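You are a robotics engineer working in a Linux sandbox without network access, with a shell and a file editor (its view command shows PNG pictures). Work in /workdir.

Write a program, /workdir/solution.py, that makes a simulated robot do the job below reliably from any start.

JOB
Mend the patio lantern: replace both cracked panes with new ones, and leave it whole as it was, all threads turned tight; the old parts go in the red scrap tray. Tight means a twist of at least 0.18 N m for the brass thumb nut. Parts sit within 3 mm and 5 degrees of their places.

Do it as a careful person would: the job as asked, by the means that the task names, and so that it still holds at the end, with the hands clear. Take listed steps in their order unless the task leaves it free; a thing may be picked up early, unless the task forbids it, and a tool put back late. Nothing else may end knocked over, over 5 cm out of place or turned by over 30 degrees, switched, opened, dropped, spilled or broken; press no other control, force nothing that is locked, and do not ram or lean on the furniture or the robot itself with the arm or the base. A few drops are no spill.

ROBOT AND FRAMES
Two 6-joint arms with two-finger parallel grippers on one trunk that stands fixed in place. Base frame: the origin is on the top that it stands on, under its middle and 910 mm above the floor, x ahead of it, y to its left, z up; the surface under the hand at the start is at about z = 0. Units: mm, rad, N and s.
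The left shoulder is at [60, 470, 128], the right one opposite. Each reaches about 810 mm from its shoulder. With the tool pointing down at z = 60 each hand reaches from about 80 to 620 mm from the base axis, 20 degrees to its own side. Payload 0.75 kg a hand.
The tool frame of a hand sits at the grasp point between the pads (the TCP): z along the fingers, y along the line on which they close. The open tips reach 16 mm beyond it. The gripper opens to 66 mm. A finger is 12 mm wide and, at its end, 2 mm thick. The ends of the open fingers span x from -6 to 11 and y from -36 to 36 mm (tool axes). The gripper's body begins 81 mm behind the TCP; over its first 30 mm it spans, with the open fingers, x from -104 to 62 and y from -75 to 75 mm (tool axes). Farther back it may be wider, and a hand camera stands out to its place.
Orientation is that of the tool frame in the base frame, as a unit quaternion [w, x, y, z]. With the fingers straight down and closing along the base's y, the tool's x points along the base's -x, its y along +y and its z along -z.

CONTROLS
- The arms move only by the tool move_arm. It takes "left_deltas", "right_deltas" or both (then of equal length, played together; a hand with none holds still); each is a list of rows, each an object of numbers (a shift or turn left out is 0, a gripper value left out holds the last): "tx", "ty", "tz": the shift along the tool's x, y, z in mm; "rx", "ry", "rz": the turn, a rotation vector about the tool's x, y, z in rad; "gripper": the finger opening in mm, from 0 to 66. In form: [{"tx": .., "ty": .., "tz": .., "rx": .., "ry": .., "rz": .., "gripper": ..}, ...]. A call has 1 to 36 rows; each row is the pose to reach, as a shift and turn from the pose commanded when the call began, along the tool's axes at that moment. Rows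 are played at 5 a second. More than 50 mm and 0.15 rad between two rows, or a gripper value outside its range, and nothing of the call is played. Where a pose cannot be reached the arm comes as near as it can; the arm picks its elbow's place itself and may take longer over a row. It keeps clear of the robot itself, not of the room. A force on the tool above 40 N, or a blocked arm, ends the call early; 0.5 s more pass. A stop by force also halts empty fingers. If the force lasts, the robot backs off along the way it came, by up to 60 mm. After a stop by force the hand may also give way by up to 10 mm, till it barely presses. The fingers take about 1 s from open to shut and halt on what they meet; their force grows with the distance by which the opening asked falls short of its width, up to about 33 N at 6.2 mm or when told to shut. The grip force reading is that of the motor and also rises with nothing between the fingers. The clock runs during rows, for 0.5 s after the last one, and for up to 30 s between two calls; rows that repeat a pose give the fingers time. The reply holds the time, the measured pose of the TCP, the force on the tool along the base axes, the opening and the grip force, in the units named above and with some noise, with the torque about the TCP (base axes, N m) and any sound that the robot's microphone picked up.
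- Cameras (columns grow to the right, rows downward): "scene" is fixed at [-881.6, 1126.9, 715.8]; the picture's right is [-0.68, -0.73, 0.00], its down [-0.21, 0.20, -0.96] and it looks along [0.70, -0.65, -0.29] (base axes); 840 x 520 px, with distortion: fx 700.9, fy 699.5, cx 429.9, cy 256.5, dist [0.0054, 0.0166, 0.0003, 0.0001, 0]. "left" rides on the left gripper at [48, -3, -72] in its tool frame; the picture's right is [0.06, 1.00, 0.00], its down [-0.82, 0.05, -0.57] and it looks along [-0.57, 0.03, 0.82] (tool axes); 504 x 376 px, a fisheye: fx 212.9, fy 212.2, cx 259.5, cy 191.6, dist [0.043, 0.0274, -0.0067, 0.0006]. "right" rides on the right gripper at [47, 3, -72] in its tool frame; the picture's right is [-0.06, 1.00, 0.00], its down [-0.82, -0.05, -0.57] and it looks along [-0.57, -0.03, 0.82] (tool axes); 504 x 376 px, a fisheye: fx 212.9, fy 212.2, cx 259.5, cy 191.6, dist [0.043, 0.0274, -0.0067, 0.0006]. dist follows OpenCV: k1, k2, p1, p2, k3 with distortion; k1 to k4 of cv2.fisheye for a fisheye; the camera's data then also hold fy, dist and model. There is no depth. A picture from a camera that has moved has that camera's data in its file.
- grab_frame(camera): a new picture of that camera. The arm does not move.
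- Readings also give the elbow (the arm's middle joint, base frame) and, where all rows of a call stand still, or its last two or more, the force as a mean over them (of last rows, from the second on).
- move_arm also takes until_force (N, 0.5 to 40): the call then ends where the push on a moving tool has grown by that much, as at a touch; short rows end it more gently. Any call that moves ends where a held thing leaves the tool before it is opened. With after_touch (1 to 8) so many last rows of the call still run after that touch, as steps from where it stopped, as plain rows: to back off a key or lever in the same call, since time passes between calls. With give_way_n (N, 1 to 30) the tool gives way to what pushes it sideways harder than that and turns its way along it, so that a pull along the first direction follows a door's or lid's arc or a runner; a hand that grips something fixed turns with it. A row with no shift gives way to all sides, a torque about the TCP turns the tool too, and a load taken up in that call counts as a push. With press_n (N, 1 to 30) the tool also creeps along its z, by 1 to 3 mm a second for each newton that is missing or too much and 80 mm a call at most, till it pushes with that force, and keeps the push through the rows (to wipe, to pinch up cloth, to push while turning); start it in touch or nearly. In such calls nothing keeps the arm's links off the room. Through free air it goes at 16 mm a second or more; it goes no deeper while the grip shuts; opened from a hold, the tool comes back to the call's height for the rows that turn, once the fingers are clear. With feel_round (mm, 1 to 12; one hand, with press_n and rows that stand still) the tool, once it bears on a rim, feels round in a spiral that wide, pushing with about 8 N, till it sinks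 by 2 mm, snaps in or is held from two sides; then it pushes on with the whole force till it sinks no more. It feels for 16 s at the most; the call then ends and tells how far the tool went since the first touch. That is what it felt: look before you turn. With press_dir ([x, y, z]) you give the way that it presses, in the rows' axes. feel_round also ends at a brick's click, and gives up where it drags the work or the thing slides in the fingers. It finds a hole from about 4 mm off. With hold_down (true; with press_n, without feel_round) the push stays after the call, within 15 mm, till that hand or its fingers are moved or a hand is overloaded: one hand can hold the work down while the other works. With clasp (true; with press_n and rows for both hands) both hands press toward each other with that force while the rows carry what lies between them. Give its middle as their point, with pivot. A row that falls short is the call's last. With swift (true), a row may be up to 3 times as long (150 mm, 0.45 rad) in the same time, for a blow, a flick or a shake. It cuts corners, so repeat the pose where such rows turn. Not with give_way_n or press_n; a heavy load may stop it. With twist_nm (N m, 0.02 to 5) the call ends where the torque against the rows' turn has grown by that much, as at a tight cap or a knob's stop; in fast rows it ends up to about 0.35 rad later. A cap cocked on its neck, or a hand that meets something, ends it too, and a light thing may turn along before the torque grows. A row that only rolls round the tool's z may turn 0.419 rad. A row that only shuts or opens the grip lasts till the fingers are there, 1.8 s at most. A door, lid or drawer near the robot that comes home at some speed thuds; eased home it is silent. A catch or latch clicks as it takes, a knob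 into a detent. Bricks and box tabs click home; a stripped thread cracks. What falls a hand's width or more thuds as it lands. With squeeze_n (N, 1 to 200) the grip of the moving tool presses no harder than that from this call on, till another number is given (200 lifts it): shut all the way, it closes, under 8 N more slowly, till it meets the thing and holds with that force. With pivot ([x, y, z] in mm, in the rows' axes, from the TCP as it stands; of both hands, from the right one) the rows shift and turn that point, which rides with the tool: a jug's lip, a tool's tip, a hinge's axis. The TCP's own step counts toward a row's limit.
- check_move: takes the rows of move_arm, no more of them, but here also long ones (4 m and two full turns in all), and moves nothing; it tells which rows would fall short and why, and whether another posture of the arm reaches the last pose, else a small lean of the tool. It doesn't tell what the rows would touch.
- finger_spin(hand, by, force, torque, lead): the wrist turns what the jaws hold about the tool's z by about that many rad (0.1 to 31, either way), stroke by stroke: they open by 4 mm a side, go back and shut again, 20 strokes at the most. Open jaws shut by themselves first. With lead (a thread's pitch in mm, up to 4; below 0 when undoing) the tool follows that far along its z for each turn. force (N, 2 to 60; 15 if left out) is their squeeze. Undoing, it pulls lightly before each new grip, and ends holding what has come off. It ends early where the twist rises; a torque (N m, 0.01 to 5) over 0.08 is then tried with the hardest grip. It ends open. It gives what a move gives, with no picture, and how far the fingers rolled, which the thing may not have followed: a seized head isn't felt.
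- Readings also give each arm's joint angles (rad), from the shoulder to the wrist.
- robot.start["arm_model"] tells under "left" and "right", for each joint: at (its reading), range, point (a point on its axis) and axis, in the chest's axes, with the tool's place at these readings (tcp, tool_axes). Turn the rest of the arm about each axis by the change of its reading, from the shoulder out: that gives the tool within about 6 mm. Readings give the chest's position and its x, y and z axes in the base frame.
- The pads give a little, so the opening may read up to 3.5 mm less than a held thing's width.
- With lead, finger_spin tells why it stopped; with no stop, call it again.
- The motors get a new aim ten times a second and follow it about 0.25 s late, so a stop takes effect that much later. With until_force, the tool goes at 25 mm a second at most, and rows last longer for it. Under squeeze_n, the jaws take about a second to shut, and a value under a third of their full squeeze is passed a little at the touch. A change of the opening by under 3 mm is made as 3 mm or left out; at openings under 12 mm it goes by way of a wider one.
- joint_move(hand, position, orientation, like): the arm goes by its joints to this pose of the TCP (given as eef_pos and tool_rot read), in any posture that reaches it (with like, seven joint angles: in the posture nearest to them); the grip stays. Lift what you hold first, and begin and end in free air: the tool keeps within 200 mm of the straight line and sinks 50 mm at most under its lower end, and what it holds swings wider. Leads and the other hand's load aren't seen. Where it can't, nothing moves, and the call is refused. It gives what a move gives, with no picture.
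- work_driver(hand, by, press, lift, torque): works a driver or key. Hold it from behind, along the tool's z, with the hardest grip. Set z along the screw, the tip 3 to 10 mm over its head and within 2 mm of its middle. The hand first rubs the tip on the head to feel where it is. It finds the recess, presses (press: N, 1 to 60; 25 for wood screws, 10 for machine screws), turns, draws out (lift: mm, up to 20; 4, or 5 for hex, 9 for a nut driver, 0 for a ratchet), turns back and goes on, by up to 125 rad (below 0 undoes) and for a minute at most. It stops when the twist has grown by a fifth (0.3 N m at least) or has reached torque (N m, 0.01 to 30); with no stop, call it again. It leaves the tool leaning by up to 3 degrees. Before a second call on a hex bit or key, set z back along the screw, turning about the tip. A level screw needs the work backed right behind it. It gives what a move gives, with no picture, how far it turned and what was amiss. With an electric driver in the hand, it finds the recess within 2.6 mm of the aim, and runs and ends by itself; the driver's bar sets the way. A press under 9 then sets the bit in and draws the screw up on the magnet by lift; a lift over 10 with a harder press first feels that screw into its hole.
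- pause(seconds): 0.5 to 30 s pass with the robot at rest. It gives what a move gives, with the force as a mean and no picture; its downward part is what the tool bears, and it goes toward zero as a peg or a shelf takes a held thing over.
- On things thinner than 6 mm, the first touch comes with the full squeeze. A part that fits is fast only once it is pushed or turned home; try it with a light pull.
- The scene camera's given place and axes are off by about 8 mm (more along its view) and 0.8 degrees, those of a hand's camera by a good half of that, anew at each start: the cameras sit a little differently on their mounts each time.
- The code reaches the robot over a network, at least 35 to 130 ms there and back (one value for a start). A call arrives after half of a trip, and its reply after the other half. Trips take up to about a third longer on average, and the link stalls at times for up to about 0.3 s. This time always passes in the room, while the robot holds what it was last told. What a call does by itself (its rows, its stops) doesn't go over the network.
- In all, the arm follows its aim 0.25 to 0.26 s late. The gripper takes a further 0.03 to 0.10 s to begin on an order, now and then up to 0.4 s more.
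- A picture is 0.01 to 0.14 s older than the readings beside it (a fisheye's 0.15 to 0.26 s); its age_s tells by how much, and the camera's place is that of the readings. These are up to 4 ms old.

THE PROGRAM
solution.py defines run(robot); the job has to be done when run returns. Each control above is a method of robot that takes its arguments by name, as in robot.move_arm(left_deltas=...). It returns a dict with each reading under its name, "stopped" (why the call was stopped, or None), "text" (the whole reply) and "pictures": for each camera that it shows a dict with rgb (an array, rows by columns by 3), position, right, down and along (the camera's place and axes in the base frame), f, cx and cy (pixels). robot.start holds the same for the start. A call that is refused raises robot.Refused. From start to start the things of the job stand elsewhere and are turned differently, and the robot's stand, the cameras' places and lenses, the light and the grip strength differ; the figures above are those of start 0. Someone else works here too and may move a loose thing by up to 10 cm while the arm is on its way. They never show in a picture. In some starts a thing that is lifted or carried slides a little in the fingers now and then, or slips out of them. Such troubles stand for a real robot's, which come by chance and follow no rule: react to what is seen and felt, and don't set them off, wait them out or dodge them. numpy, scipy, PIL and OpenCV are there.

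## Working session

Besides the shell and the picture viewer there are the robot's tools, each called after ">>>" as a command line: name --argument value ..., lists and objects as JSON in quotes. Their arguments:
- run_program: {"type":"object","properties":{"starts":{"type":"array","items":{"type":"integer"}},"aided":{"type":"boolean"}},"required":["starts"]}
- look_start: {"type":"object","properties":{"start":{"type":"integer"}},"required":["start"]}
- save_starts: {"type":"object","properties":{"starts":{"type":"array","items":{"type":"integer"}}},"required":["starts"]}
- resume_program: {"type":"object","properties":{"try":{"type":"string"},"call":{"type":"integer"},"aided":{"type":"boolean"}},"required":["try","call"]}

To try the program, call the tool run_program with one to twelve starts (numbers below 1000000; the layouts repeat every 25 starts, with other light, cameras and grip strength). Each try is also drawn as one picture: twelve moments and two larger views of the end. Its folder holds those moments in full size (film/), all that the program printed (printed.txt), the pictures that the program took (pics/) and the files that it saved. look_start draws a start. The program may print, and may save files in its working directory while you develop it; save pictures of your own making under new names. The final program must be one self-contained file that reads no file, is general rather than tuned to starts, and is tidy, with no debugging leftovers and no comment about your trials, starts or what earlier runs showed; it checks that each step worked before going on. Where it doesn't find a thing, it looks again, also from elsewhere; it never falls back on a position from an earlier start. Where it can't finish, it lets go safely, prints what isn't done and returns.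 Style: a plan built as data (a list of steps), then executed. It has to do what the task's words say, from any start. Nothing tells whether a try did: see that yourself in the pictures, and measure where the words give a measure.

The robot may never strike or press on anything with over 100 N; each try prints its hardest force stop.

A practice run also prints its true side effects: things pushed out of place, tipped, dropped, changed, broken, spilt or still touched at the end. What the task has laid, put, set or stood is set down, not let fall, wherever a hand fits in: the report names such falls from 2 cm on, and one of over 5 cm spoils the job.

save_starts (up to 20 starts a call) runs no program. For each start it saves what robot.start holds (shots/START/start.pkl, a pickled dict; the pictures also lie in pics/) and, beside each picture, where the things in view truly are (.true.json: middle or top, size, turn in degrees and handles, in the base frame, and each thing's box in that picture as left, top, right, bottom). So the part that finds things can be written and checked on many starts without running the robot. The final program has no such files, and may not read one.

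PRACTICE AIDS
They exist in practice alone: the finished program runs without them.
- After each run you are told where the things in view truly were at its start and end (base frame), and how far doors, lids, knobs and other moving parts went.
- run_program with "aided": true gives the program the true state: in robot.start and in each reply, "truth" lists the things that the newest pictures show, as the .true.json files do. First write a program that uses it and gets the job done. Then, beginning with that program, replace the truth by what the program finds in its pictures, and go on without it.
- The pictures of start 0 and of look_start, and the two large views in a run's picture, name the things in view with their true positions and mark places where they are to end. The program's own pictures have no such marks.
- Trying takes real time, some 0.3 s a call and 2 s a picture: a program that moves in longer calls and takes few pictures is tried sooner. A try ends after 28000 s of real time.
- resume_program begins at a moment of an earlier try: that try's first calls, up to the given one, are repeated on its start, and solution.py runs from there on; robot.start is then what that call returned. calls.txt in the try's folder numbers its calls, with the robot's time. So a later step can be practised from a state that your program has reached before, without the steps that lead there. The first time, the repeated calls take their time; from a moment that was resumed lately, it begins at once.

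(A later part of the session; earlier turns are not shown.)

```bash
cd /workdir && cat src/f_finding.py src/g_handling.py
```

```text
# ------------------------------------------------------------ finding things

SURE, UNSURE, FALLEN = (12, 12, 2.5, 0.012, 0.012, 0.06), (25, 25, 20, 0.08, 0.08, 0.1), (25, 25, 20, 0.2, 0.2, 0.2)
AIM = unit([-0.17, 0, 1])


def good(found, count=40):
    return found.quality > 0.6 and found.count >= count


def patches(view, name, level, last, reach):
    """Patches of a thing's colour and size, if it stands at this level, within reach of its last pose."""
    kind = KINDS[name]
    return [at for at, width in blobs(view, kind.colour, level + kind.height)
            if 0.3 < width / kind.width < 2.2 and np.all((WORK_AREA[0] < at[:2]) & (at[:2] < WORK_AREA[1]))
            and (last is None or np.linalg.norm(at[:2] - last[:2, 3]) < reach)]


def recognise(world, view, name, focus, reach=160):
    """Fit a thing in a view: at its last place, else at any patch of its colour within reach of that."""
    kind, last, solids, others = KINDS[name], world.poses.get(name), world.solids(name), world.others(view, name)
    doubt = FALLEN if name in world.fallen else SURE if world.surveyed else UNSURE
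    if last is not None:
        found = fit(view, inv(view.pose) @ last, solids, doubt, focus, others)
        if good(found) and found.quality > 0.72:
            return found
    seeds = [flat(*at[:2], level, 0 if last is None else yaw_of(last))
             for level in ({0, last[2, 3]} if name in world.fallen else {0})
             for at in patches(view, name, level, last, reach)]
    guesses = search(view, seeds[:6] + ([] if last is None else [last]), solids, kind.period, min(0.6 * kind.width, 63))
    if last is not None:
        period = np.pi / 2 if name == "lantern" and world.surveyed else kind.period
        guesses = [flat(*T[:3, 3], yaw_of(last) + wrap(yaw_of(T) - yaw_of(last), period)) for T in guesses]
    fits = [fit(view, inv(view.pose) @ T, solids, doubt, focus, others, (16, 10, 6, 3, 2)) for T in guesses[:6]]
    return max(filter(good, fits), key=lambda found: found.quality, default=None)


def match_nut(view, at, last):
    """How well the yellow patch at a point can be covered by a nut, and the nut's pose then.

    How it lies shows only in a full view from near by; in doubt it is taken to lie as at its last pose."""
    def shape(T):
        return cast([(camera @ T, solids)], rays)[1] == "brass"

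    camera, eye, solids = inv(view.pose), view.pose[:3, 3], nut_solids(np.zeros(3))
    distance = np.linalg.norm(at - eye)
    steps = np.linspace(-20, 20, 40) * view.focal[0] / distance
    pixels = view.project(carry(camera, at)) + np.array(list(product(steps, steps)))
    seen, rays = likeness("nut", view.colours(pixels)), view.rays(pixels)
    down = rays @ view.pose[:3, :3].T
    ground = eye + down * (at[2] - eye[2]) / np.minimum(down[:, 2:], -0.05)
    middle = np.average(ground, axis=0, weights=seen + 1e-6)
    place, known, matches = pose(middle - Z * NUT.height), max(NUT_LIES, key=lambda lie: lie[:3, 2] @ last[:3, 2]), []
    for lie in NUT_LIES:
        T = shift(*(middle - np.average(ground, axis=0, weights=shape(place @ lie) + 1e-6))[:2]) @ place @ lie
        covered = shape(T)
        overlap = 1 - np.abs(covered - seen).sum() / (covered + seen + 1e-6).sum()
        matches.append((overlap + 0.01 * np.isclose(lie[2, 2], known[2, 2]), T))
    score, T = max(matches, key=lambda match: match[0])
    return score, T if distance < 230 and view.inside(pixels).all() else place @ known


def find_nut(world, view, name, reach):
    """The pose of a loose nut, which may lie on the table, in the tray, on the block or on the roof."""
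    eye, last = view.pose[:3, 3], world.poses[name]
    twins = [carry(T, Z * WHEEL) for other, T in world.placed().items() if other != name and KINDS[other] is NUT]
    spots = [at for level in (0.0, *LEDGES) if level < eye[2] - 60 for at in patches(view, name, level, last, reach)
             if world.level(at) == level
             and all(np.linalg.norm(np.cross(twin - eye, unit(at - eye))) > 16 for twin in twins)]
    spots.sort(key=lambda at: np.linalg.norm(at - last[:3, 3]))
    score, T = max((match_nut(view, at, last) for at in spots[:6]), key=lambda match: match[0], default=(0, None))
    return T if score > 0.8 else None


def find(world, view, name, focus, reach):
    """The pose of a thing as a view shows it, or None."""
    if KINDS[name] is NUT:
        return find_nut(world, view, name, reach)
    found = recognise(world, view, name, focus, reach)
    if found is None or name in world.fallen:
        return found and view.pose @ found.pose
    T = levelled(view.pose @ found.pose, focus)
    T[2, 3] = world.poses[name][2, 3] if name in PARTS else T[2, 3]
    return T


def viewpoints(world, arm, target, distances, elevations, room):
    """Postures from which the hand's camera sees a target between its fingers."""
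    postures = []
    aside = np.cross(Y, AIM)
    for distance, elevation in product(distances, np.array(elevations) * DEG):
        for azimuth in np.arange(0, 360, 30 if elevation < 1.5 else 360) * DEG:
            toward = about(Z, azimuth) @ about(Y, np.pi / 2 + elevation)
            for roll in np.arange(0, 360, 45) * DEG:
                R = (toward @ about(Z, roll))[:3, :3] @ np.array([aside, Y, AIM])
                q = arm.solve(pose(target - distance * R @ AIM - R @ arm.mount[:3, 3], R), 0.02)
                if q is not None and abs(q[3]) < 1.3:
                    postures.append(q)
    if not postures:
        return []
    return [q for q, gap in zip(postures, world.gaps(arm, postures, 66)) if gap > room]


def look_from(world, arm, q, gripper=66):
    world.travel(arm, forward(arm.side, q + arm.offsets), None if arm.load else gripper)
    return arm.look()


def overviews(world, arm, target):
    """Views of a target from above, beginning with the handiest one and then from well apart."""
    postures = viewpoints(world, arm, target, (280, 350), (90, 70, 50), 35)
    used = []
    while postures and len(used) < 4:
        def cost(q):
            spacing = min((np.linalg.norm(q - p) for p in used), default=0)
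            return 3 * tilt_of(forward(arm.side, q) @ DOWN) + 0.2 * np.linalg.norm(q - arm.joints) - min(spacing, 2)
        used.append(postures.pop(int(np.argmin([cost(q) for q in postures]))))
        yield look_from(world, arm, used[-1])


def table_views(world, centre):
    """Views of the whole table, from a point outward."""
    targets = [np.array([x, y, 0.0]) for x, y in product((170, 450), range(-625, 626, 250))]
    for target in sorted(targets, key=lambda target: np.linalg.norm(target - centre)):
        arm = min(world.arms, key=lambda arm: np.linalg.norm(target - shoulder(arm.side)))
        world.rest(world.other(arm))
        yield from islice(overviews(world, arm, target), 2)


def locate(world, arm, name, focus=(0, 0, 0), here=True):
    """Look at a thing and renew its pose; returns how far its focus was from where it was thought to be."""
    last = world.poses[name]

    def views():
        if here:
            yield arm.look()
        yield from overviews(world, arm, last[:3, 3] + Z * KINDS[name].height)
        if name in PARTS:
            yield from table_views(world, last[:3, 3])

    for attempt, view in enumerate(views()):
        T = find(world, view, name, focus, 160 * 1.8 ** max(attempt - 1, 0))
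        if T is not None:
            world.poses[name] = T
            return apart(T, last, focus)
    raise Trouble(f"the {name} is not to be seen")


# --------------------------------------------------------------- calibration

STATIONS = [(205, 190, 0, 66), (310, 200, 0, 40), (230, 320, 0, 22), (320, 150, 90, 66), (320, 420, 0, 66),
            (250, 150, -90, 66), (150, 260, 90, 66)]
MIDDLE = {"lantern": Z * 150, "block": Z * 34, "tray": Z * 30}
JOINT_DOUBT = 0.04
POSE_NOISE = np.array([0.9, 0.9, 0.9, 0.004, 0.004, 0.004])


def sightings_of(world, name, arm=None):
    """The sightings of a thing at its present place."""
    found = [s for s in world.sightings if s.name == name]
    return [s for s in found if s.stay == found[-1].stay and arm in (None, s.view.arm)]


def calibrate(world):
    """Fit the joint offsets of both arms, and the places of the things, to all sightings; returns the misfits."""
    stays = {(s.name, s.stay): flat(*carry(s.view.pose @ s.fit.pose, s.focus)[:2], 0, yaw_of(s.view.pose @ s.fit.pose))
             for s in world.sightings}
    noise = np.diag(POSE_NOISE ** 2)
    weights = [np.linalg.cholesky(np.linalg.inv(s.fit.covariance + noise)).T for s in world.sightings]

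    def unpack(x):
        places = {stay: T @ flat(*d[:2], 0, d[2]) for (stay, T), d in zip(stays.items(), x[12:].reshape(-1, 3))}
        return dict(zip(world.arms, x[:12].reshape(2, 6))), places

    def misfit(x):
        offsets, places = unpack(x)
        errors = []
        for s, weight in zip(world.sightings, weights):
            camera = forward(s.view.arm.side, s.view.joints + offsets[s.view.arm]) @ s.view.arm.mount
            focus = pose(s.focus)
            errors.append(weight @ twist(inv(camera @ s.fit.pose @ focus) @ places[s.name, s.stay] @ focus))
        return np.concatenate(errors)

    x = np.zeros(12 + 3 * len(stays))
    spread = np.r_[np.full(12, JOINT_DOUBT), np.tile([100, 100, 0.5], len(stays))]
    for scale in (30, 3):
        x, _ = robust_solve(misfit, x, spread, scale, 1.0, 3)
    offsets, places = unpack(x)
    for arm in world.arms:
        arm.offsets = offsets[arm]
    for s in world.sightings:
        s.view.pose = forward(s.view.arm.side, s.view.joints + s.view.arm.offsets) @ s.view.arm.mount
        world.poses[s.name] = places[s.name, s.stay]
    return np.linalg.norm(misfit(x).reshape(-1, 6), axis=1)


def note(world, view, name):
    """Add a view of a thing to the calibration. A thing that doesn't agree with earlier views has been moved."""
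    view.pose = forward(view.arm.side, view.joints + view.arm.offsets) @ view.arm.mount
    found = recognise(world, view, name, MIDDLE[name], 260)
    if found:
        stay = max((s.stay for s in world.sightings if s.name == name), default=0)
        world.sightings.append(Sighting(view, name, stay, found, MIDDLE[name]))
        if calibrate(world).max() > 12:
            world.sightings[-1] = world.sightings[-1]._replace(stay=stay + 1)
            if calibrate(world).max() > 12:
                world.sightings.pop()
                calibrate(world)
                return False
    return bool(found)


def most_telling(world, arm, postures):
    """The posture whose view of the lantern tells most about the arm's joint offsets."""
    target = carry(world.poses["lantern"], MIDDLE["lantern"])

    def information(q):
        J = np.vstack([screws(arm.side, q, target), np.eye(6)[[0, 1, 5]]]) / POSE_NOISE
        distance = np.linalg.norm(forward(arm.side, q)[:3, 3] - target)
        return J @ J.T / (1 + (distance / 150) ** 2)

    known = np.diag(np.r_[np.full(6, JOINT_DOUBT), 100, 100, 1] ** -2.0)
    known = known + sum(information(s.view.joints) for s in sightings_of(world, "lantern", arm))
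    return int(np.argmax([np.linalg.slogdet(known + information(q))[1] - 0.15 * abs(q[5] - arm.joints[5])
                          for q in postures]))


def first_looks(world):
    """Look over the table with both hands until the lantern, the block and the tray have been seen."""
    views = {arm: [] for arm in world.arms}
    for count, (x, y, yaw, opening) in enumerate(STATIONS):
        for arm in sorted(world.arms, key=lambda arm: abs(arm.tool[1, 3])):
            world.travel(arm, flat(x, -y * SIDE[arm.side], 325, yaw * DEG * SIDE[arm.side]) @ DOWN, opening)
            views[arm].append(arm.look())
        if count >= 2:
            for arm in world.arms:
                arm.mount = fit_mount(arm.side, views[arm])
            for name, arm in product([name for name in MIDDLE if name not in world.poses], world.arms):
                any(note(world, view, name) for view in views[arm][::-1])
            if set(MIDDLE) <= set(world.poses):
                return views
    raise Trouble("not to be seen: " + ", ".join(name for name in MIDDLE if name not in world.poses))


def survey(world):
    """Find the things of the job, and learn how the arms and their cameras truly sit."""
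    views = first_looks(world)
    for arm in sorted(world.arms, key=lambda arm: abs(arm.tool[1, 3])):
        world.rest(world.other(arm))
        postures = []
        for count in range(10):
            seen = len(sightings_of(world, "lantern", arm))
            if seen >= 7:
                break
            if count < 3:
                postures = viewpoints(world, arm, carry(world.poses["lantern"], Z * 125), (220, 280, 340),
                                      (90, 70, 55, 40), 40 if seen else 70)
            if postures:
                views[arm].append(look_from(world, arm, postures.pop(most_telling(world, arm, postures))))
                note(world, views[arm][-1], "lantern")
        for name in ("block", "tray"):
            if world.poses[name][1, 3] * SIDE[arm.side] < 80:
                any(note(world, view, name) for view in overviews(world, arm, carry(world.poses[name], MIDDLE[name])))
        arm.mount = fit_mount(arm.side, views[arm])
    calibrate(world)
    if min(len(sightings_of(world, "lantern", arm)) for arm in world.arms) < 4:
        raise Trouble("the lantern has not been seen well enough")
    world.surveyed = True


# -------------------------------------------------------------------- cracks

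def crack_marks(world, view, T):
    """For each window of the lantern at T in a view: how many pixels show it, and how strong its thin lines are."""
    solids = body_solids(np.zeros(3)) + [Box("blue", (-48, -48, 28), (48, 48, POST_TOP))]
    solids += roof_solids(SEATS["roof"][:3, 3]) + frame_solids(SEATS["frame"][:3, 3])
    windows = [(T @ W, [Box(f"pane {k}", (-40, -1.5, 14), (40, 1.5, 100))]) for k, W in enumerate(WINDOWS)]
    pixels = np.stack(np.meshgrid(*map(np.arange, view.size)), axis=-1)
    _, found = cast([(T, solids), *windows, *world.others(view, "lantern")], view.rays(pixels))
    square = np.ones((5, 5), np.uint8)
    hidden = cv2.morphologyEx((likeness("black", view.rgb) > 0.5).astype(np.uint8), cv2.MORPH_OPEN, square)
    light = cv2.GaussianBlur(view.rgb[..., 0], (0, 0), 0.6)
    lines = cv2.morphologyEx(light, cv2.MORPH_TOPHAT, square) / (cv2.blur(light, (9, 9)) + 1e-3)
    masks = [cv2.erode(((found == f"pane {k}") & (hidden == 0) & view.inside(pixels)).astype(np.uint8), square) > 0
             for k in range(len(WINDOWS))]
    return [(mask.sum(), np.percentile(lines[mask], 97) if mask.any() else 0.0) for mask in masks]


def window_views(world, windows):
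    """Further views from outside of the windows that are still in doubt."""
    for attempt, k, arm in product(range(2), range(len(WINDOWS)), world.arms):
        if k in windows():
            W = world.poses["lantern"] @ WINDOWS[k] @ shift(z=PANE_HEIGHT / 2)
            postures = viewpoints(world, arm, W[:3, 3], (180 + 50 * attempt, 280), (50, 38, 26), 35)
            facing = [-unit(carry(inv(W) @ forward(arm.side, q), arm.mount[:3, 3]))[1] for q in postures]
            if max(facing, default=0) > 0.45:
                world.rest(world.other(arm))
                view = look_from(world, arm, postures[int(np.argmax(facing))])
                found = recognise(world, view, "lantern", MIDDLE["lantern"])
                if found:
                    yield view, found.pose


def find_cracks(world):
    """Tell the two cracked panes from the two sound ones."""
    marks = [(0, 0.0)] * len(WINDOWS)

    def seen(low, high):
        return {k for k, (area, lines) in enumerate(marks) if area > 500 and low < lines <= high}

    def in_doubt():
        return set(range(len(WINDOWS))) - seen(0.28, np.inf) - seen(0, 0.16)

    known = [(s.view, s.fit.pose) for s in sightings_of(world, "lantern")]
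    for count, (view, T) in enumerate(chain(known, window_views(world, in_doubt)), 1):
        marks = list(map(max, marks, crack_marks(world, view, T)))
        cracked, sound = seen(0.28, np.inf), seen(0, 0.16)
        if count >= len(known) and max(len(cracked), len(sound)) == 2:
            world.cracked = cracked if len(cracked) == 2 else cracked | in_doubt()
            return
    raise Trouble("the cracked panes can't be told from the sound ones")

# ------------------------------------------------------------------ handling

SPAN = 593.0
TOUCH = 5.0
LEAN = 40.5 * DEG
PADS = Z * 5.5


def shortfall(arm, places, height, spare=0.0):
    """How far places (x + iy) lie outside the room in which an arm holds its tool upright at some height."""
    x, y, z = shoulder(arm.side)
    offset = places - complex(x, y)
    reach = np.sqrt(SPAN ** 2 - (height + HAND - z) ** 2)
    beyond = SIDE[arm.side] * (np.angle(offset) - arm.offsets[0]) - JOINT_HIGH[0] + 0.012
    return np.hypot(np.maximum(np.abs(offset) - reach + spare, 0), np.maximum(beyond * np.abs(offset) + spare, 0))


def lean_of(T):
    return tilt_of(T @ DOWN)


def with_roll(arm, T, roll):
    """The same tool pose but for the reading of the last joint."""
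    q = backward(arm.side, T)
    return T if q is None else T @ about(Z, roll + arm.offsets[5] - q[5])


def hover(world, arm, name, target, rise, opening=None, focus=(0, 0, 0)):
    """Stay over a thing until a look finds it where it was aimed at; target gives the tool pose from the thing's."""
    for attempt in range(5):
        T = target(world.poses[name])
        if T is None:
            raise Trouble(f"the {arm.side} hand can't get at the {name}")
        grasp, over = inv(world.poses[name]) @ T, arm.above(T, rise)
        world.travel(arm, over, opening)
        if locate(world, arm, name, focus) < 9 and (attempt or apart(arm.tool, over) < 20):
            if apart(arm.tool, over) > 20:
                world.travel(arm, over, opening)
            return world.poses[name] @ grasp
    raise Trouble(f"the {name} doesn't stay in one place")


def approach(world, arm, name, target, rise, opening, focus=(0, 0, 0)):
    """Bring the open fingers round a thing; returns the tool pose."""
    T = hover(world, arm, name, target, rise, opening, focus)
    over = arm.above(T, 0.7 * rise)
    arm.follow(arm.straight(arm.tool, over, 5) + arm.straight(over, T, 6))
    miss = arm.tool[:3, 3] - T[:3, 3]
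    if np.linalg.norm([*miss[:2], max(miss[2], 0)]) > 6 or arm.settle(T, tries=6) > 2.5:
        raise Trouble(f"the fingers don't get round the {name}")
    return T


def seize(arm, name, T):
    """Shut the fingers on a part that stands at T."""
    if abs(arm.grip(0) - PARTS[name].width) > min(4, 0.7 * PARTS[name].width):
        raise Trouble(f"the fingers have missed the {name}")
    grasp = inv(arm.tool) @ T
    arm.load = as_load(name, grasp)


def lift(arm, rise, slow=12):
    """Go up, gently at first."""
    T = arm.tool
    over = arm.above(T, slow)
    arm.follow(arm.straight(T, over, 3) + arm.straight(over, arm.above(T, rise), 9))


def let_go(arm, rise=45, opening=None):
    """Take the push off a load that has been set down, open the fingers and go up."""
    load, arm.load = arm.load, None
    arm.follow([arm.joints], lead=0, relax=False)
    arm.grip(opening or PARTS[load.name].opening)
    lift(arm, rise, min(rise, 30))


def measure_load(world, view):
    """Renew where a part sits in the hand, in which it may have slid; False if it can't be made out."""
    arm, load, fits = view.arm, view.load, []
    focus = inv(load.pose)[:3, 3] * (1, 1, 0.5)
    for x, z in product((0, 6, -6, 12, -12), (0, 6)):
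        fits.append(fit(view, inv(arm.mount) @ shift(x, 0, z) @ load.pose, world.solids(load.name),
                        (3, 3, 3, 0.04, 0.04, 0.04), focus, reaches=(16, 10, 6, 3, 2)))
        if fits[-1].quality > 0.85:
            break
    found = max(fits, key=lambda found: found.quality)
    if good(found, 14):
        arm.load = as_load(load.name, arm.mount @ found.pose)
    return good(found, 14)


def descend(arm, goal, point=(0, 0, 0), stride=1.6, steer=False, touch=TOUCH):
    """Go down by strides until a point of the tool is at its height in the goal; False if the load bears before.

    With steer, the point is kept right over its goal until it is about to touch."""
    height, last = carry(goal, point)[2], arm.aim
    goal = shift(z=min(carry(last, point)[2] - height, 0)) @ goal
    stops, first, trim = arm.straight(last, goal, stride), arm.need(last), np.zeros(6)
    for count, q in enumerate(stops + [arm.need(shift(z=-1.4 * k) @ goal) for k in range(1, 5)], 1):
        at = carry(arm.tool, point)
        if steer and at[2] > height + 5:
            trim += 0.7 * arm.steering(point, [*(carry(goal, point) - at)[:2], yaw_of(goal @ inv(arm.tool))])
        arm.follow(np.linspace(first, q + trim, 3 + int(stride / 6))[1:], relax=False, start=first)
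        first = q + trim
        if arm.bearing > touch:
            return False
        if (steer or count >= len(stops)) and carry(arm.tool, point)[2] < height + 0.8:
            return True
    return False


def touch_down(arm, T, early=14.0, late=10.0):
    """Lower a load onto what lies under it, which it meets at about T."""
    if not descend(arm, shift(z=early) @ T, stride=12):
        raise Trouble(f"the {arm.load.name} meets something too early")
    if descend(arm, shift(z=-late) @ T) or arm.bearing < TOUCH:
        raise Trouble(f"nothing bears the {arm.load.name}")


def spiral(radius):
    angles = np.sqrt(np.linspace(0, 1, int(2.2 * radius ** 2) + 6)) * 2 * np.pi * radius / 1.5
    radii = radius * angles / angles[-1]
    moves = np.c_[radii * np.cos(angles), radii * np.sin(angles), 0 * angles]
    return np.vstack([moves, np.linspace(moves[-1], (0, 0, 0), 4)[1:]])


def sweep(direction, width):
    return np.outer(np.interp(np.linspace(0, 4, int(6 * width) + 1), range(5), (0, width, 0, -width, 0)), direction)


def sink(arm, goal, point, searches, steer=False):
    """Lower a load by one stage and feel about where it is held up; returns the sideways shift that let it pass."""
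    if descend(arm, goal, point, steer=steer):
        return np.eye(4)
    for moves in searches:
        arm.jiggle(point, moves)
        at, wanted = carry(arm.tool, point), carry(goal, point)
        slip = shift(*(at - wanted)[:2]) @ around(wanted, Z, yaw_of(arm.tool @ inv(goal)))
        if arm.bearing < TOUCH and descend(arm, slip @ goal, point):
            return slip
    return None


def bare_places(world, arm, name, obstacles):
    """Places on the table for a part, best first: near the lantern, and with room to take it up again."""
    radius, seat = np.hypot(*KINDS[name].hull[0][:2]), world.poses["lantern"] @ SEATS.get(name, np.eye(4))
    places = np.array([complex(x, y) for x, y in product(range(120, 541, 10), range(-780, 781, 10))])
    points = np.c_[places.real, places.imag, np.zeros(len(places))]
    gaps = np.array([box_gap(points, T, (*hull[:2], -500, 500)) for T, hull in obstacles])
    room, headroom = gaps.min(axis=0), gaps[[T[2, 3] + hull[3] > 80 for T, hull in obstacles]].min(axis=0)
    from_shoulder = np.abs(places - complex(*shoulder(arm.side)[:2]))
    cost = (0.5 * np.abs(places - complex(*seat[:2, 3])) + 2 * shortfall(world.worker, places, 50, 50)
            + 2 * np.maximum(radius + 35 - room, 0) + 4 * np.maximum(160 - headroom, 0))
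    usable = (shortfall(arm, places, 150, 0.6 * radius) == 0) & (from_shoulder > 200 + 0.6 * radius)
    usable &= (room > 0.7 * radius + 15) & (np.abs(places.imag) + radius < WORK_AREA[1, 1])
    return points[usable][np.argsort(cost[usable])]


def setting_down(load):
    """The tool poses that stand a load over the origin and that take it up again.

    A nut that is held askew is laid as near upright as the hand can lean, to be taken anew from the other side."""
    if KINDS[load.name] is not NUT:
        return [inv(load.pose)] + [PANE_GRASP] * (load.name == "pane")
    tools = (nut_lie(tilt * DEG) @ about(Z, spin * DEG) @ inv(load.pose)
             for tilt, spin in product((0, 10, 45, 55, 90, 100, 180), range(0, 360, 45)))
    T = next((T for T in tools if lean_of(T) < LEAN + 2 * DEG and abs(T[2, 1]) < 0.3), inv(load.pose))
    return [T, T @ around(PADS, Y, -2 * np.arcsin(T[2, 0]))]


def free_place(world, arm):
    """A tool pose that sets the load on the table; a nut leaves the best places to roof and frame."""
    name, obstacles, tools = arm.load.name, world.obstacles()[1:], setting_down(arm.load)
    for large in ("roof", "frame"):
        if KINDS[name] is NUT and large in world.mounted:
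            spots = bare_places(world, arm, large, obstacles)
            obstacles += [(pose(spot), (85, 85, 0, 20)) for spot in spots[:1]]
    for spot in bare_places(world, arm, name, obstacles)[::3]:
        options = [[flat(*spot, yaw * DEG) @ T for T in tools] for yaw in range(0, 360, 30)]
        index = world.handiest(arm, options, PARTS[name].opening, obstacles, room=15, inertia=0.6)
        if index is not None:
            return options[index][0]
    raise Trouble("there is no free place on the table")
```

```bash
cd /workdir && cat src/h_walking.py src/i_parts.py
```

```text
# ---------------------------------------------------------- walking the lantern
# The lantern is too heavy to lift. Held by its chimney and tipped onto a corner, it can be swung about that corner.

PIVOTS, FINE_PIVOTS = (np.array([(*68 * corner, angle * DEG) for corner, angle in product(CORNERS, angles) if angle])
                       for angles in (range(-36, 37, 12), range(-36, 37, 6)))
RIM = np.outer(70 + 1j * np.arange(-70, 70, 14), [1, 1j, -1, -1j]).ravel()
CHIMNEY, TIP = 192.0, 3 * DEG
CHIMNEY_GRASPS = [flat(0, 0, CHIMNEY, yaw * DEG) @ DOWN @ about(Y, lean * DEG)
                  for yaw, lean in product(range(0, 360, 15), (0, 10, -10, 18, -18, 24, -24, 30, -30))]


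def planar(T):
    return complex(*T[:2, 3]), np.exp(1j * yaw_of(T))


def outside(points, half_x, half_y):
    return np.hypot(np.maximum(np.abs(points.real) - half_x, 0), np.maximum(np.abs(points.imag) - half_y, 0))


def clearance(world, place, heading):
    """The room that the lantern's foot has at these places and headings."""
    rim = place[..., None] + heading[..., None] * RIM
    room = np.full(place.shape, np.inf)
    for T, (half_x, half_y, bottom, _) in world.obstacles(("lantern", *SEATS))[1:]:
        at, turn = planar(T)
        if bottom == 0 and box_gap(world.poses["lantern"][:3, 3], T, (half_x, half_y, 0, 1)) < 450:
            room = np.minimum(room, outside((rim - at) / turn, half_x, half_y).min(axis=-1))
    return room


def search_walk(world, miss, menus, spare):
    """The fewest pivots (x, y, angle), one from each menu, that bring the miss to zero; None if there are none."""
    place, heading = (np.array([value]) for value in planar(world.poses["lantern"]))
    if miss(place, heading, 0.0)[0] == 0:
        return []
    least_room = min(5 + spare, clearance(world, place, heading)[0] - 2)
    routes, cost = np.zeros((1, 0, 3)), np.zeros(1)
    for menu in menus:
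        corners, turns = menu[:, :2] @ [[1], [1j]], np.exp(1j * np.outer(menu[:, 2], [0, 1 / 3, 2 / 3, 1]))
        places = place[:, None, None] + heading[:, None, None] * corners * (1 - turns)
        headings = heading[:, None, None] * turns
        room = clearance(world, places[..., 1:], headings[..., 1:]).min(axis=-1)
        lean = np.min([shortfall(arm, places, CHIMNEY).max(axis=-1) for arm in world.arms], axis=0)
        costs = cost[:, None] + lean / 60 + 0.5 * np.abs(menu[:, 2]) + np.maximum(30 - room, 0) / 20
        parent, choice = np.nonzero((room > least_room) & (lean < 89 - spare))
        place, heading, cost = places[parent, choice, -1], headings[parent, choice, -1], costs[parent, choice]
        routes, misses = np.concatenate([routes[parent], menu[choice, None]], axis=1), miss(place, heading, spare)
        if np.any(misses == 0):
            return list(routes[np.argmin(np.where(misses == 0, cost + miss(place, heading, 16.0) / 5, np.inf))])
        if len(cost) > 500:
            order = np.argsort(misses + 10 * cost)
            cells = np.round(np.c_[place.real / 10, place.imag / 10, np.angle(heading) / 0.2][order])
            keep = order[np.sort(np.unique(cells, axis=0, return_index=True)[1])[:500]]
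            place, heading, cost, routes = place[keep], heading[keep], cost[keep], routes[keep]
    return None


def plan_walk(world, miss, rest=()):
    """A route close to the rest of an earlier one, else a new one."""
    close = [np.array([(x, y, np.clip(angle + change * DEG, -0.72, 0.72)) for change in range(-6, 7, 3)])
             for x, y, angle in rest]
    routes = (search_walk(world, miss, *way) for way in ((close, 3), ([PIVOTS] * 8, 9), ([FINE_PIVOTS] * 8, 4)))
    return next((route for route in routes if route is not None), None)


def pivot(world, corner, angle):
    """Tip the lantern onto a corner, swing it about that corner and let it down again."""
    def stance(L, tip, turn):
        return L @ around(corner, Z, turn) @ around(corner, unit(np.cross(Z, corner)), TIP * tip)

    def grasp_for(arm, L):
        stances = [L, stance(L, 1, 0), stance(L, 1, angle / 2), stance(L, 1, angle), stance(L, 0, angle)]
        index = world.handiest(arm, [[S @ G for S in stances] for G in CHIMNEY_GRASPS], 60,
                               world.obstacles(("lantern", "roof")), [4 * lean_of(G) for G in CHIMNEY_GRASPS])
        return None if index is None else L @ CHIMNEY_GRASPS[index]

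    ends = np.array([planar(stance(world.poses["lantern"], 0, turn))[0] for turn in (0, angle)])
    arm = min(world.arms,
              key=lambda arm: shortfall(arm, ends, CHIMNEY).max() + 0.02 * apart(arm.tool, world.poses["lantern"]))
    world.rest(world.other(arm))
    approach(world, arm, "lantern", lambda L: grasp_for(arm, L), 60, 60, Z * CHIMNEY)
    L = world.poses["lantern"]
    world.home = L if world.home is None else world.home
    if abs(arm.grip(0) - PARTS["roof"].width) > 4:
        raise Trouble("the fingers have missed the chimney")
    grasp, extra = inv(L) @ arm.tool, np.zeros(3)
    count = int(abs(angle) / (8 * DEG)) + 1
    stages = [(np.linspace(0.1, 1, 8), np.zeros(8)), (np.ones(1), np.zeros(1))]
    stages += [(np.ones(5), angle * (i + np.linspace(0.2, 1, 5)) / count) for i in range(count)]
    stages += [(np.linspace(0.9, 0, 8), np.full(8, angle))]
    for tips, turns in stages:
        stances = [stance(L, tip, turn) for tip, turn in zip(tips, turns)]
        push = [tip * (11 * S[:3, :3] @ unit(corner) + 3 * Z + extra) for tip, S in zip(tips, stances)]
        arm.follow([arm.need(S @ grasp) for S in stances], push=push, relax=tips[-1] == 0)
        error = (stances[-1] @ grasp - arm.tool)[:3, 3] * (1, 1, 0)
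        extra = extra + 0.4 * error
        if np.linalg.norm(error) > 22:
            arm.follow([arm.joints], lead=0)
            break
    world.poses["lantern"] = levelled(arm.tool @ inv(grasp), Z * CHIMNEY)
    arm.grip(60)
    lift(arm, 62, 30)
    locate(world, arm, "lantern", Z * CHIMNEY)


def walk(world, miss):
    """Pivot the lantern until miss(place, heading, spare) is zero, adjusting the route after each look."""
    route = []
    for _ in range(16):
        route = plan_walk(world, miss, route[1:])
        if route is None:
            raise Trouble("there is no way to walk the lantern")
        if not route:
            return
        pivot(world, route[0] * (1, 1, 0), route[0][2])
    raise Trouble("the lantern doesn't get to its place")


def out_of_place(world, arm, balls):
    """A measure of how far the lantern is from where an arm can work on it and it is clear of these balls."""
    spots = [(0j, 230)] + [(planar(SEATS[nut])[0], 212) for nut in SEATS if KINDS[nut] is NUT]
    spots += [(planar(WINDOWS[k])[0], 256) for k in world.cracked]
    balls = balls[balls[:, 2] - balls[:, 3] < STUD_TIP + 10]

    def miss(place, heading, spare):
        room = outside((balls[:, :2] @ (1, 1j) - place[:, None]) / heading[:, None], 57, 57) - balls[:, 3]
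        return np.max([shortfall(arm, place + heading * spot, height, spare) for spot, height in spots]
                      + [9 + spare - room.min(axis=1)], axis=0)
    return miss


def choose_worker(world):
    """The arm for which the lantern has to be walked least, if possible one that reaches the new panes itself."""
    for pairs in ([(arm, arm) for arm in world.arms], [(arm, world.other(arm)) for arm in world.arms]):
        choices = []
        for (worker, fetcher), skip in product(pairs, (tuple(SEATS), ("lantern", *SEATS))):
            picks = [block_grasp(world, fetcher, world.poses["block"], k, skip) for k in world.stocked]
            if all(T is not None for T in picks):
                miss = out_of_place(world, worker, np.vstack([arm_balls(fetcher, fetcher.need(T), 24) for T in picks]))
                route = plan_walk(world, miss)
                if route is not None:
                    choices.append((len(route) + max(map(lean_of, picks)) / (10 * DEG), worker, miss))
        if choices:
            return min(choices, key=lambda choice: choice[0])[1:]
    raise Trouble("the lantern and the new panes are out of reach")


def walk_within_reach(world):
    """Bring the lantern to where one arm reaches all of it from above."""
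    for arm in world.arms:
        world.rest(arm)
    world.worker, miss = choose_worker(world)
    walk(world, miss)
    world.rest(world.other(world.worker))


def walk_home(world):
    if world.home is not None:
        at, turn = planar(world.home)
        walk(world, lambda place, heading, spare: np.maximum(np.abs(place - at) - 22 + spare, 0)
             + 100 * np.maximum(np.abs(np.angle(heading / turn)) - (13 - spare / 2) * DEG, 0))

# ------------------------------------------------------- roof, frame and nuts

STROKE, STROKE_RISE, NUT_START = 5.48, 0.87, 6.0
TIGHT = 0.30
AIMS = [(0, 0)] + [(1.8 * np.cos(angle), 1.8 * np.sin(angle)) for angle in np.array([0, 2, 4, 1, 3, 5]) * np.pi / 3]


def seat_of(world, name):
    return world.poses["lantern"] @ world.seat(name)


def serves_at_seat(world, arm, name, grasp):
    """Whether a part held like this can be put on the lantern."""
    poses = [shift(z=rise) @ seat_of(world, name) @ grasp for rise in (0, 30)]
    return lean_of(grasp) < 8 * DEG and (KINDS[name] is NUT or world.handiest(arm, [poses], 40, FIXTURES) is not None)


def part_grasp(world, arm, name, T):
    """The tool pose to take a part at T with, or None; if possible one that also serves at the part's seat."""
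    floor = as_load(name, T).balls[:, 2].min()
    tips = [(x, y * PARTS[name].opening / 2, 14.45) for x, y in product((-3, 9), (-1, 1))]
    tools = [T @ G @ around(PADS, Y, lean * DEG) for lean, G in product(range(-180, 180, 10), PARTS[name].grasps)]
    tools = [shift(z=max(floor + 1 - carry(P, tips)[:, 2].min(), 0)) @ P
             for P in tools if lean_of(P) < LEAN and abs(P[2, 1]) < 0.45]
    boxes = world.obstacles((name, "tray", "lantern") if floor > 100 else (name, "tray"))
    boxes = [(B, hull) for B, hull in boxes + world.tray_rims() + world.studs() if B[2, 3] + hull[3] > floor + 5]
    costs = [5 * lean_of(G) + 2 * (not serves_at_seat(world, arm, name, G))
             + 0.01 * apart(seat_of(world, name) @ G, pose(shoulder(arm.side))) for G in (inv(T) @ P for P in tools)]
    index = world.handiest(arm, [[P, shift(z=28) @ P] for P in tools], PARTS[name].opening, boxes, costs, 1.5)
    return None if index is None else tools[index]


def park(world):
    """Set the parts that the hands hold down on the table, and note where they are."""
    for arm in (arm for arm in world.arms if arm.load and arm.load.name in SEATS):
        name, T = arm.load.name, free_place(world, arm)
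        place = T @ arm.load.pose
        world.travel(arm, arm.above(T, PARTS[name].rise))
        measure_load(world, arm.look())
        touch_down(arm, place @ inv(arm.load.pose))
        world.poses[name] = shift(*(arm.tool @ arm.load.pose - place)[:2, 3], 1.0) @ place
        let_go(arm, 62)
        locate(world, arm, name)
    world.rest(world.other(world.worker))


def take_up(world, name):
    """Take a loose part from where it lies, with the working hand if that gets at it."""
    arm, part = world.worker, PARTS[name]
    world.rest(world.other(arm))
    if part_grasp(world, arm, name, world.poses[name]) is None:
        world.rest(arm)
        arm = world.other(arm)
    approach(world, arm, name, lambda T: part_grasp(world, arm, name, T), 62, part.opening,
             Z * (-20 if KINDS[name] is NUT else 0))
    seize(arm, name, world.poses[name])
    del world.poses[name]
    world.fallen.discard(name)
    lift(arm, part.rise, part.rise / 2)


def fetch(world, name):
    """Get a parked part into the working hand as its seat needs it, setting it down anew until it is held so."""
    arm = world.worker
    for _ in range(6):
        park(world)
        take_up(world, name)
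        if arm.load and serves_at_seat(world, arm, name, inv(arm.load.pose)):
            return
    raise Trouble(f"the {name} can't be taken as it has to be held")


def note_fall(world, name, T):
    """A part has slipped from the fingers at T: it is to be looked for below, on the lantern or on the table."""
    over_lantern = np.abs(carry(inv(world.poses["lantern"]), T[:3, 3])[:2]).max() < 80
    world.poses[name] = flat(*T[:2, 3], SEATS[name][2, 3] + 8 if over_lantern else 0, yaw_of(T))
    world.fallen.add(name)


def gather_fallen(world):
    """Find each part that has fallen, and park it properly."""
    for name in list(world.fallen):
        locate(world, world.worker, name, here=False)
        take_up(world, name)
        park(world)


def lift_off(world, name):
    """Take the roof or the frame off the studs and park it."""
    arm = world.worker
    if name in world.mounted:
        approach(world, arm, "lantern", lambda L: part_grasp(world, arm, name, L @ SEATS[name]), 55,
                 PARTS[name].opening, SEATS[name][:3, 3])
        seize(arm, name, seat_of(world, name))
        del world.mounted[name]
        lift(arm, 50, STUD_TIP + 3 - SEATS[name][2, 3])
    park(world)


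def thread_on(world, arm, name, offset):
    """Lower the part in the hand over the studs, feeling for them where it is held up; False if it doesn't go on."""
    height, point = STUD_TIP - SEATS[name][2, 3], arm.load.pose[:3, 3]
    seat = seat_of(world, name)
    if KINDS[name] is NUT:
        seat = flat(*seat[:3, 3], yaw_of(arm.tool @ arm.load.pose))
    T = shift(*offset) @ seat @ inv(arm.load.pose)
    arm.line(shift(z=height + 11) @ T, 4)
    end = NUT_START if KINDS[name] is NUT else 0.0
    for stage, rise in enumerate((height - 3.5, end + 3) if height - end > 10 else (height - 3.5,)):
        slip = sink(arm, shift(z=rise) @ T, point, [spiral(2.5)] * (stage + 1), steer=stage == 0)
        if slip is None:
            return False
        T = slip @ T
    return not descend(arm, shift(z=end - 4) @ T, point)


def put_back(world, name):
    """Put a parked part on the studs again. Roof and frame hide the lantern, so it is looked at before."""
    arm, is_nut = world.worker, KINDS[name] is NUT
    focus = SEATS[name][:3, 3] * (1, 1, 0) + Z * 160
    rise = STUD_TIP + 14 - SEATS[name][2, 3]

    def target(L):
        T = L @ SEATS[name] @ inv(arm.load.pose)
        return with_roll(arm, T, np.clip(arm.joints[5], -2, 2)) if is_nut else T

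    if name in world.mounted:
        return
    if not is_nut:
        park(world)
        hover(world, arm, "lantern", lambda L: part_grasp(world, arm, name, L @ SEATS[name]), rise, 66, focus)
    fetch(world, name)
    for offset in AIMS:
        if is_nut:
            hover(world, arm, "lantern", target, rise, None, focus)
        else:
            world.travel(arm, arm.above(target(world.poses["lantern"]), rise))
        if not measure_load(world, arm.view if is_nut else arm.look()):
            raise Trouble(f"the {name} is not to be made out in the hand")
        if thread_on(world, arm, name, offset):
            world.mounted[name] = NUT_START if is_nut else 0.0
            let_go(arm, 40)
            return
        lift(arm, 20)
    raise Trouble(f"the {name} doesn't go on the studs")


def reach_for_nut(world, arm, name, roll):
    """Bring the open fingers round a nut on its stud; returns the tool pose for the nut when it is run down."""
    grasp = world.seat(name) @ NUT_PART.grasps[0]
    T = approach(world, arm, "lantern", lambda L: with_roll(arm, L @ grasp, roll), 34, 36, grasp[:3, 3])
    return shift(z=-world.mounted[name]) @ T


def grip_nut(arm, name, squeeze=200):
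    if abs(arm.grip(0, squeeze) - NUT_PART.width) > 4:
        raise Trouble(f"the fingers have missed the {name}")


def felt_place(T, touches):
    """Shift a tool pose onto a nut. Each touch, a pose of the shut fingers, tells where it is along their line."""
    lines = np.array([touch[:2, 1] for touch in touches])
    gaps = [touch[:2, 1] @ (touch - T)[:2, 3] for touch in touches]
    return shift(*np.linalg.solve(lines.T @ lines + 0.1 * np.eye(2), lines.T @ gaps)) @ T


def comes_free(arm):
    """Pull lightly at what the fingers hold."""
    here, height = arm.joints, arm.tool[2, 3]
    up = arm.need(shift(z=5) @ arm.tool)
    arm.follow([up, up], relax=False)
    if arm.tool[2, 3] - height > 1.5 and arm.bearing > -TOUCH:
        return True
    arm.follow([here], lead=0)
    return False


def unscrew(world, name):
    """Turn a nut off its stud and park it."""
    arm = world.worker
    if name in world.mounted:
        T = reach_for_nut(world, arm, name, STROKE / 2)
        for stroke in range(14):
            grip_nut(arm, name, 15 if stroke else 200)
            gripped = arm.tool
            arm.roll(-STROKE)
            T = felt_place(T, [gripped, arm.tool])
            world.mounted[name] = min(world.mounted[name] + STROKE_RISE, NUT_START)
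            if world.mounted[name] == NUT_START and comes_free(arm):
                break
            arm.grip(34)
            arm.roll(STROKE)
            arm.settle(shift(z=world.mounted[name]) @ T, 1.0)
        else:
            raise Trouble(f"the {name} doesn't come off")
        seize(arm, name, arm.tool @ inv(NUT_PART.grasps[0]))
        del world.mounted[name]
        lift(arm, 18)
    park(world)


def resisting_twist(arm):
    return -arm.reading("torque") @ arm.tool[:3, 2]


def snug_up(arm):
    """Turn on in small steps; True once the twist shows the nut to be tight."""
    twists = []
    while arm.joints[5] < JOINT_HIGH[5] - 0.1:
        arm.roll(0.04 if twists and twists[-1] > 0.2 else 0.08)
        twists.append(resisting_twist(arm))
        if len(twists) >= 2 and np.mean(twists[-2:]) > TIGHT:
            return True
        if len(twists) >= 8 and np.mean(twists[-4:]) > 0.24 and np.mean(twists[-4:]) < np.mean(twists[-8:-4]) + 0.02:
            return True
        if len(twists) >= 6 and max(twists[-3:]) < 0.1:
            return False
    return False


def tighten(world, name):
    """Run a nut down its stud and turn it tight."""
    arm = world.worker
    T = reach_for_nut(world, arm, name, -STROKE / 2)
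    seated = False
    for _ in range(18):
        grip_nut(arm, name)
        gripped = arm.tool
        if seated and snug_up(arm):
            if world.mounted[name] > 2.5:
                raise Trouble(f"the {name} jams before it is down")
            world.mounted[name] = 0.0
            arm.grip(36)
            lift(arm, 34)
            return
        seated = not seated and (not arm.roll(STROKE, twist_nm=0.12) or resisting_twist(arm) > 0.14)
        T = felt_place(T, [gripped, arm.tool])
        world.mounted[name] = max(world.mounted[name] - STROKE_RISE * (arm.joints[5] / STROKE + 0.5), 0.0)
        arm.grip(34)
        if not arm.anchored:
            arm.anchor()
        arm.roll(-STROKE / 2 - arm.joints[5])
        arm.settle(shift(z=world.mounted[name]) @ T, 0.8)
    raise Trouble(f"the {name} doesn't get tight")
```

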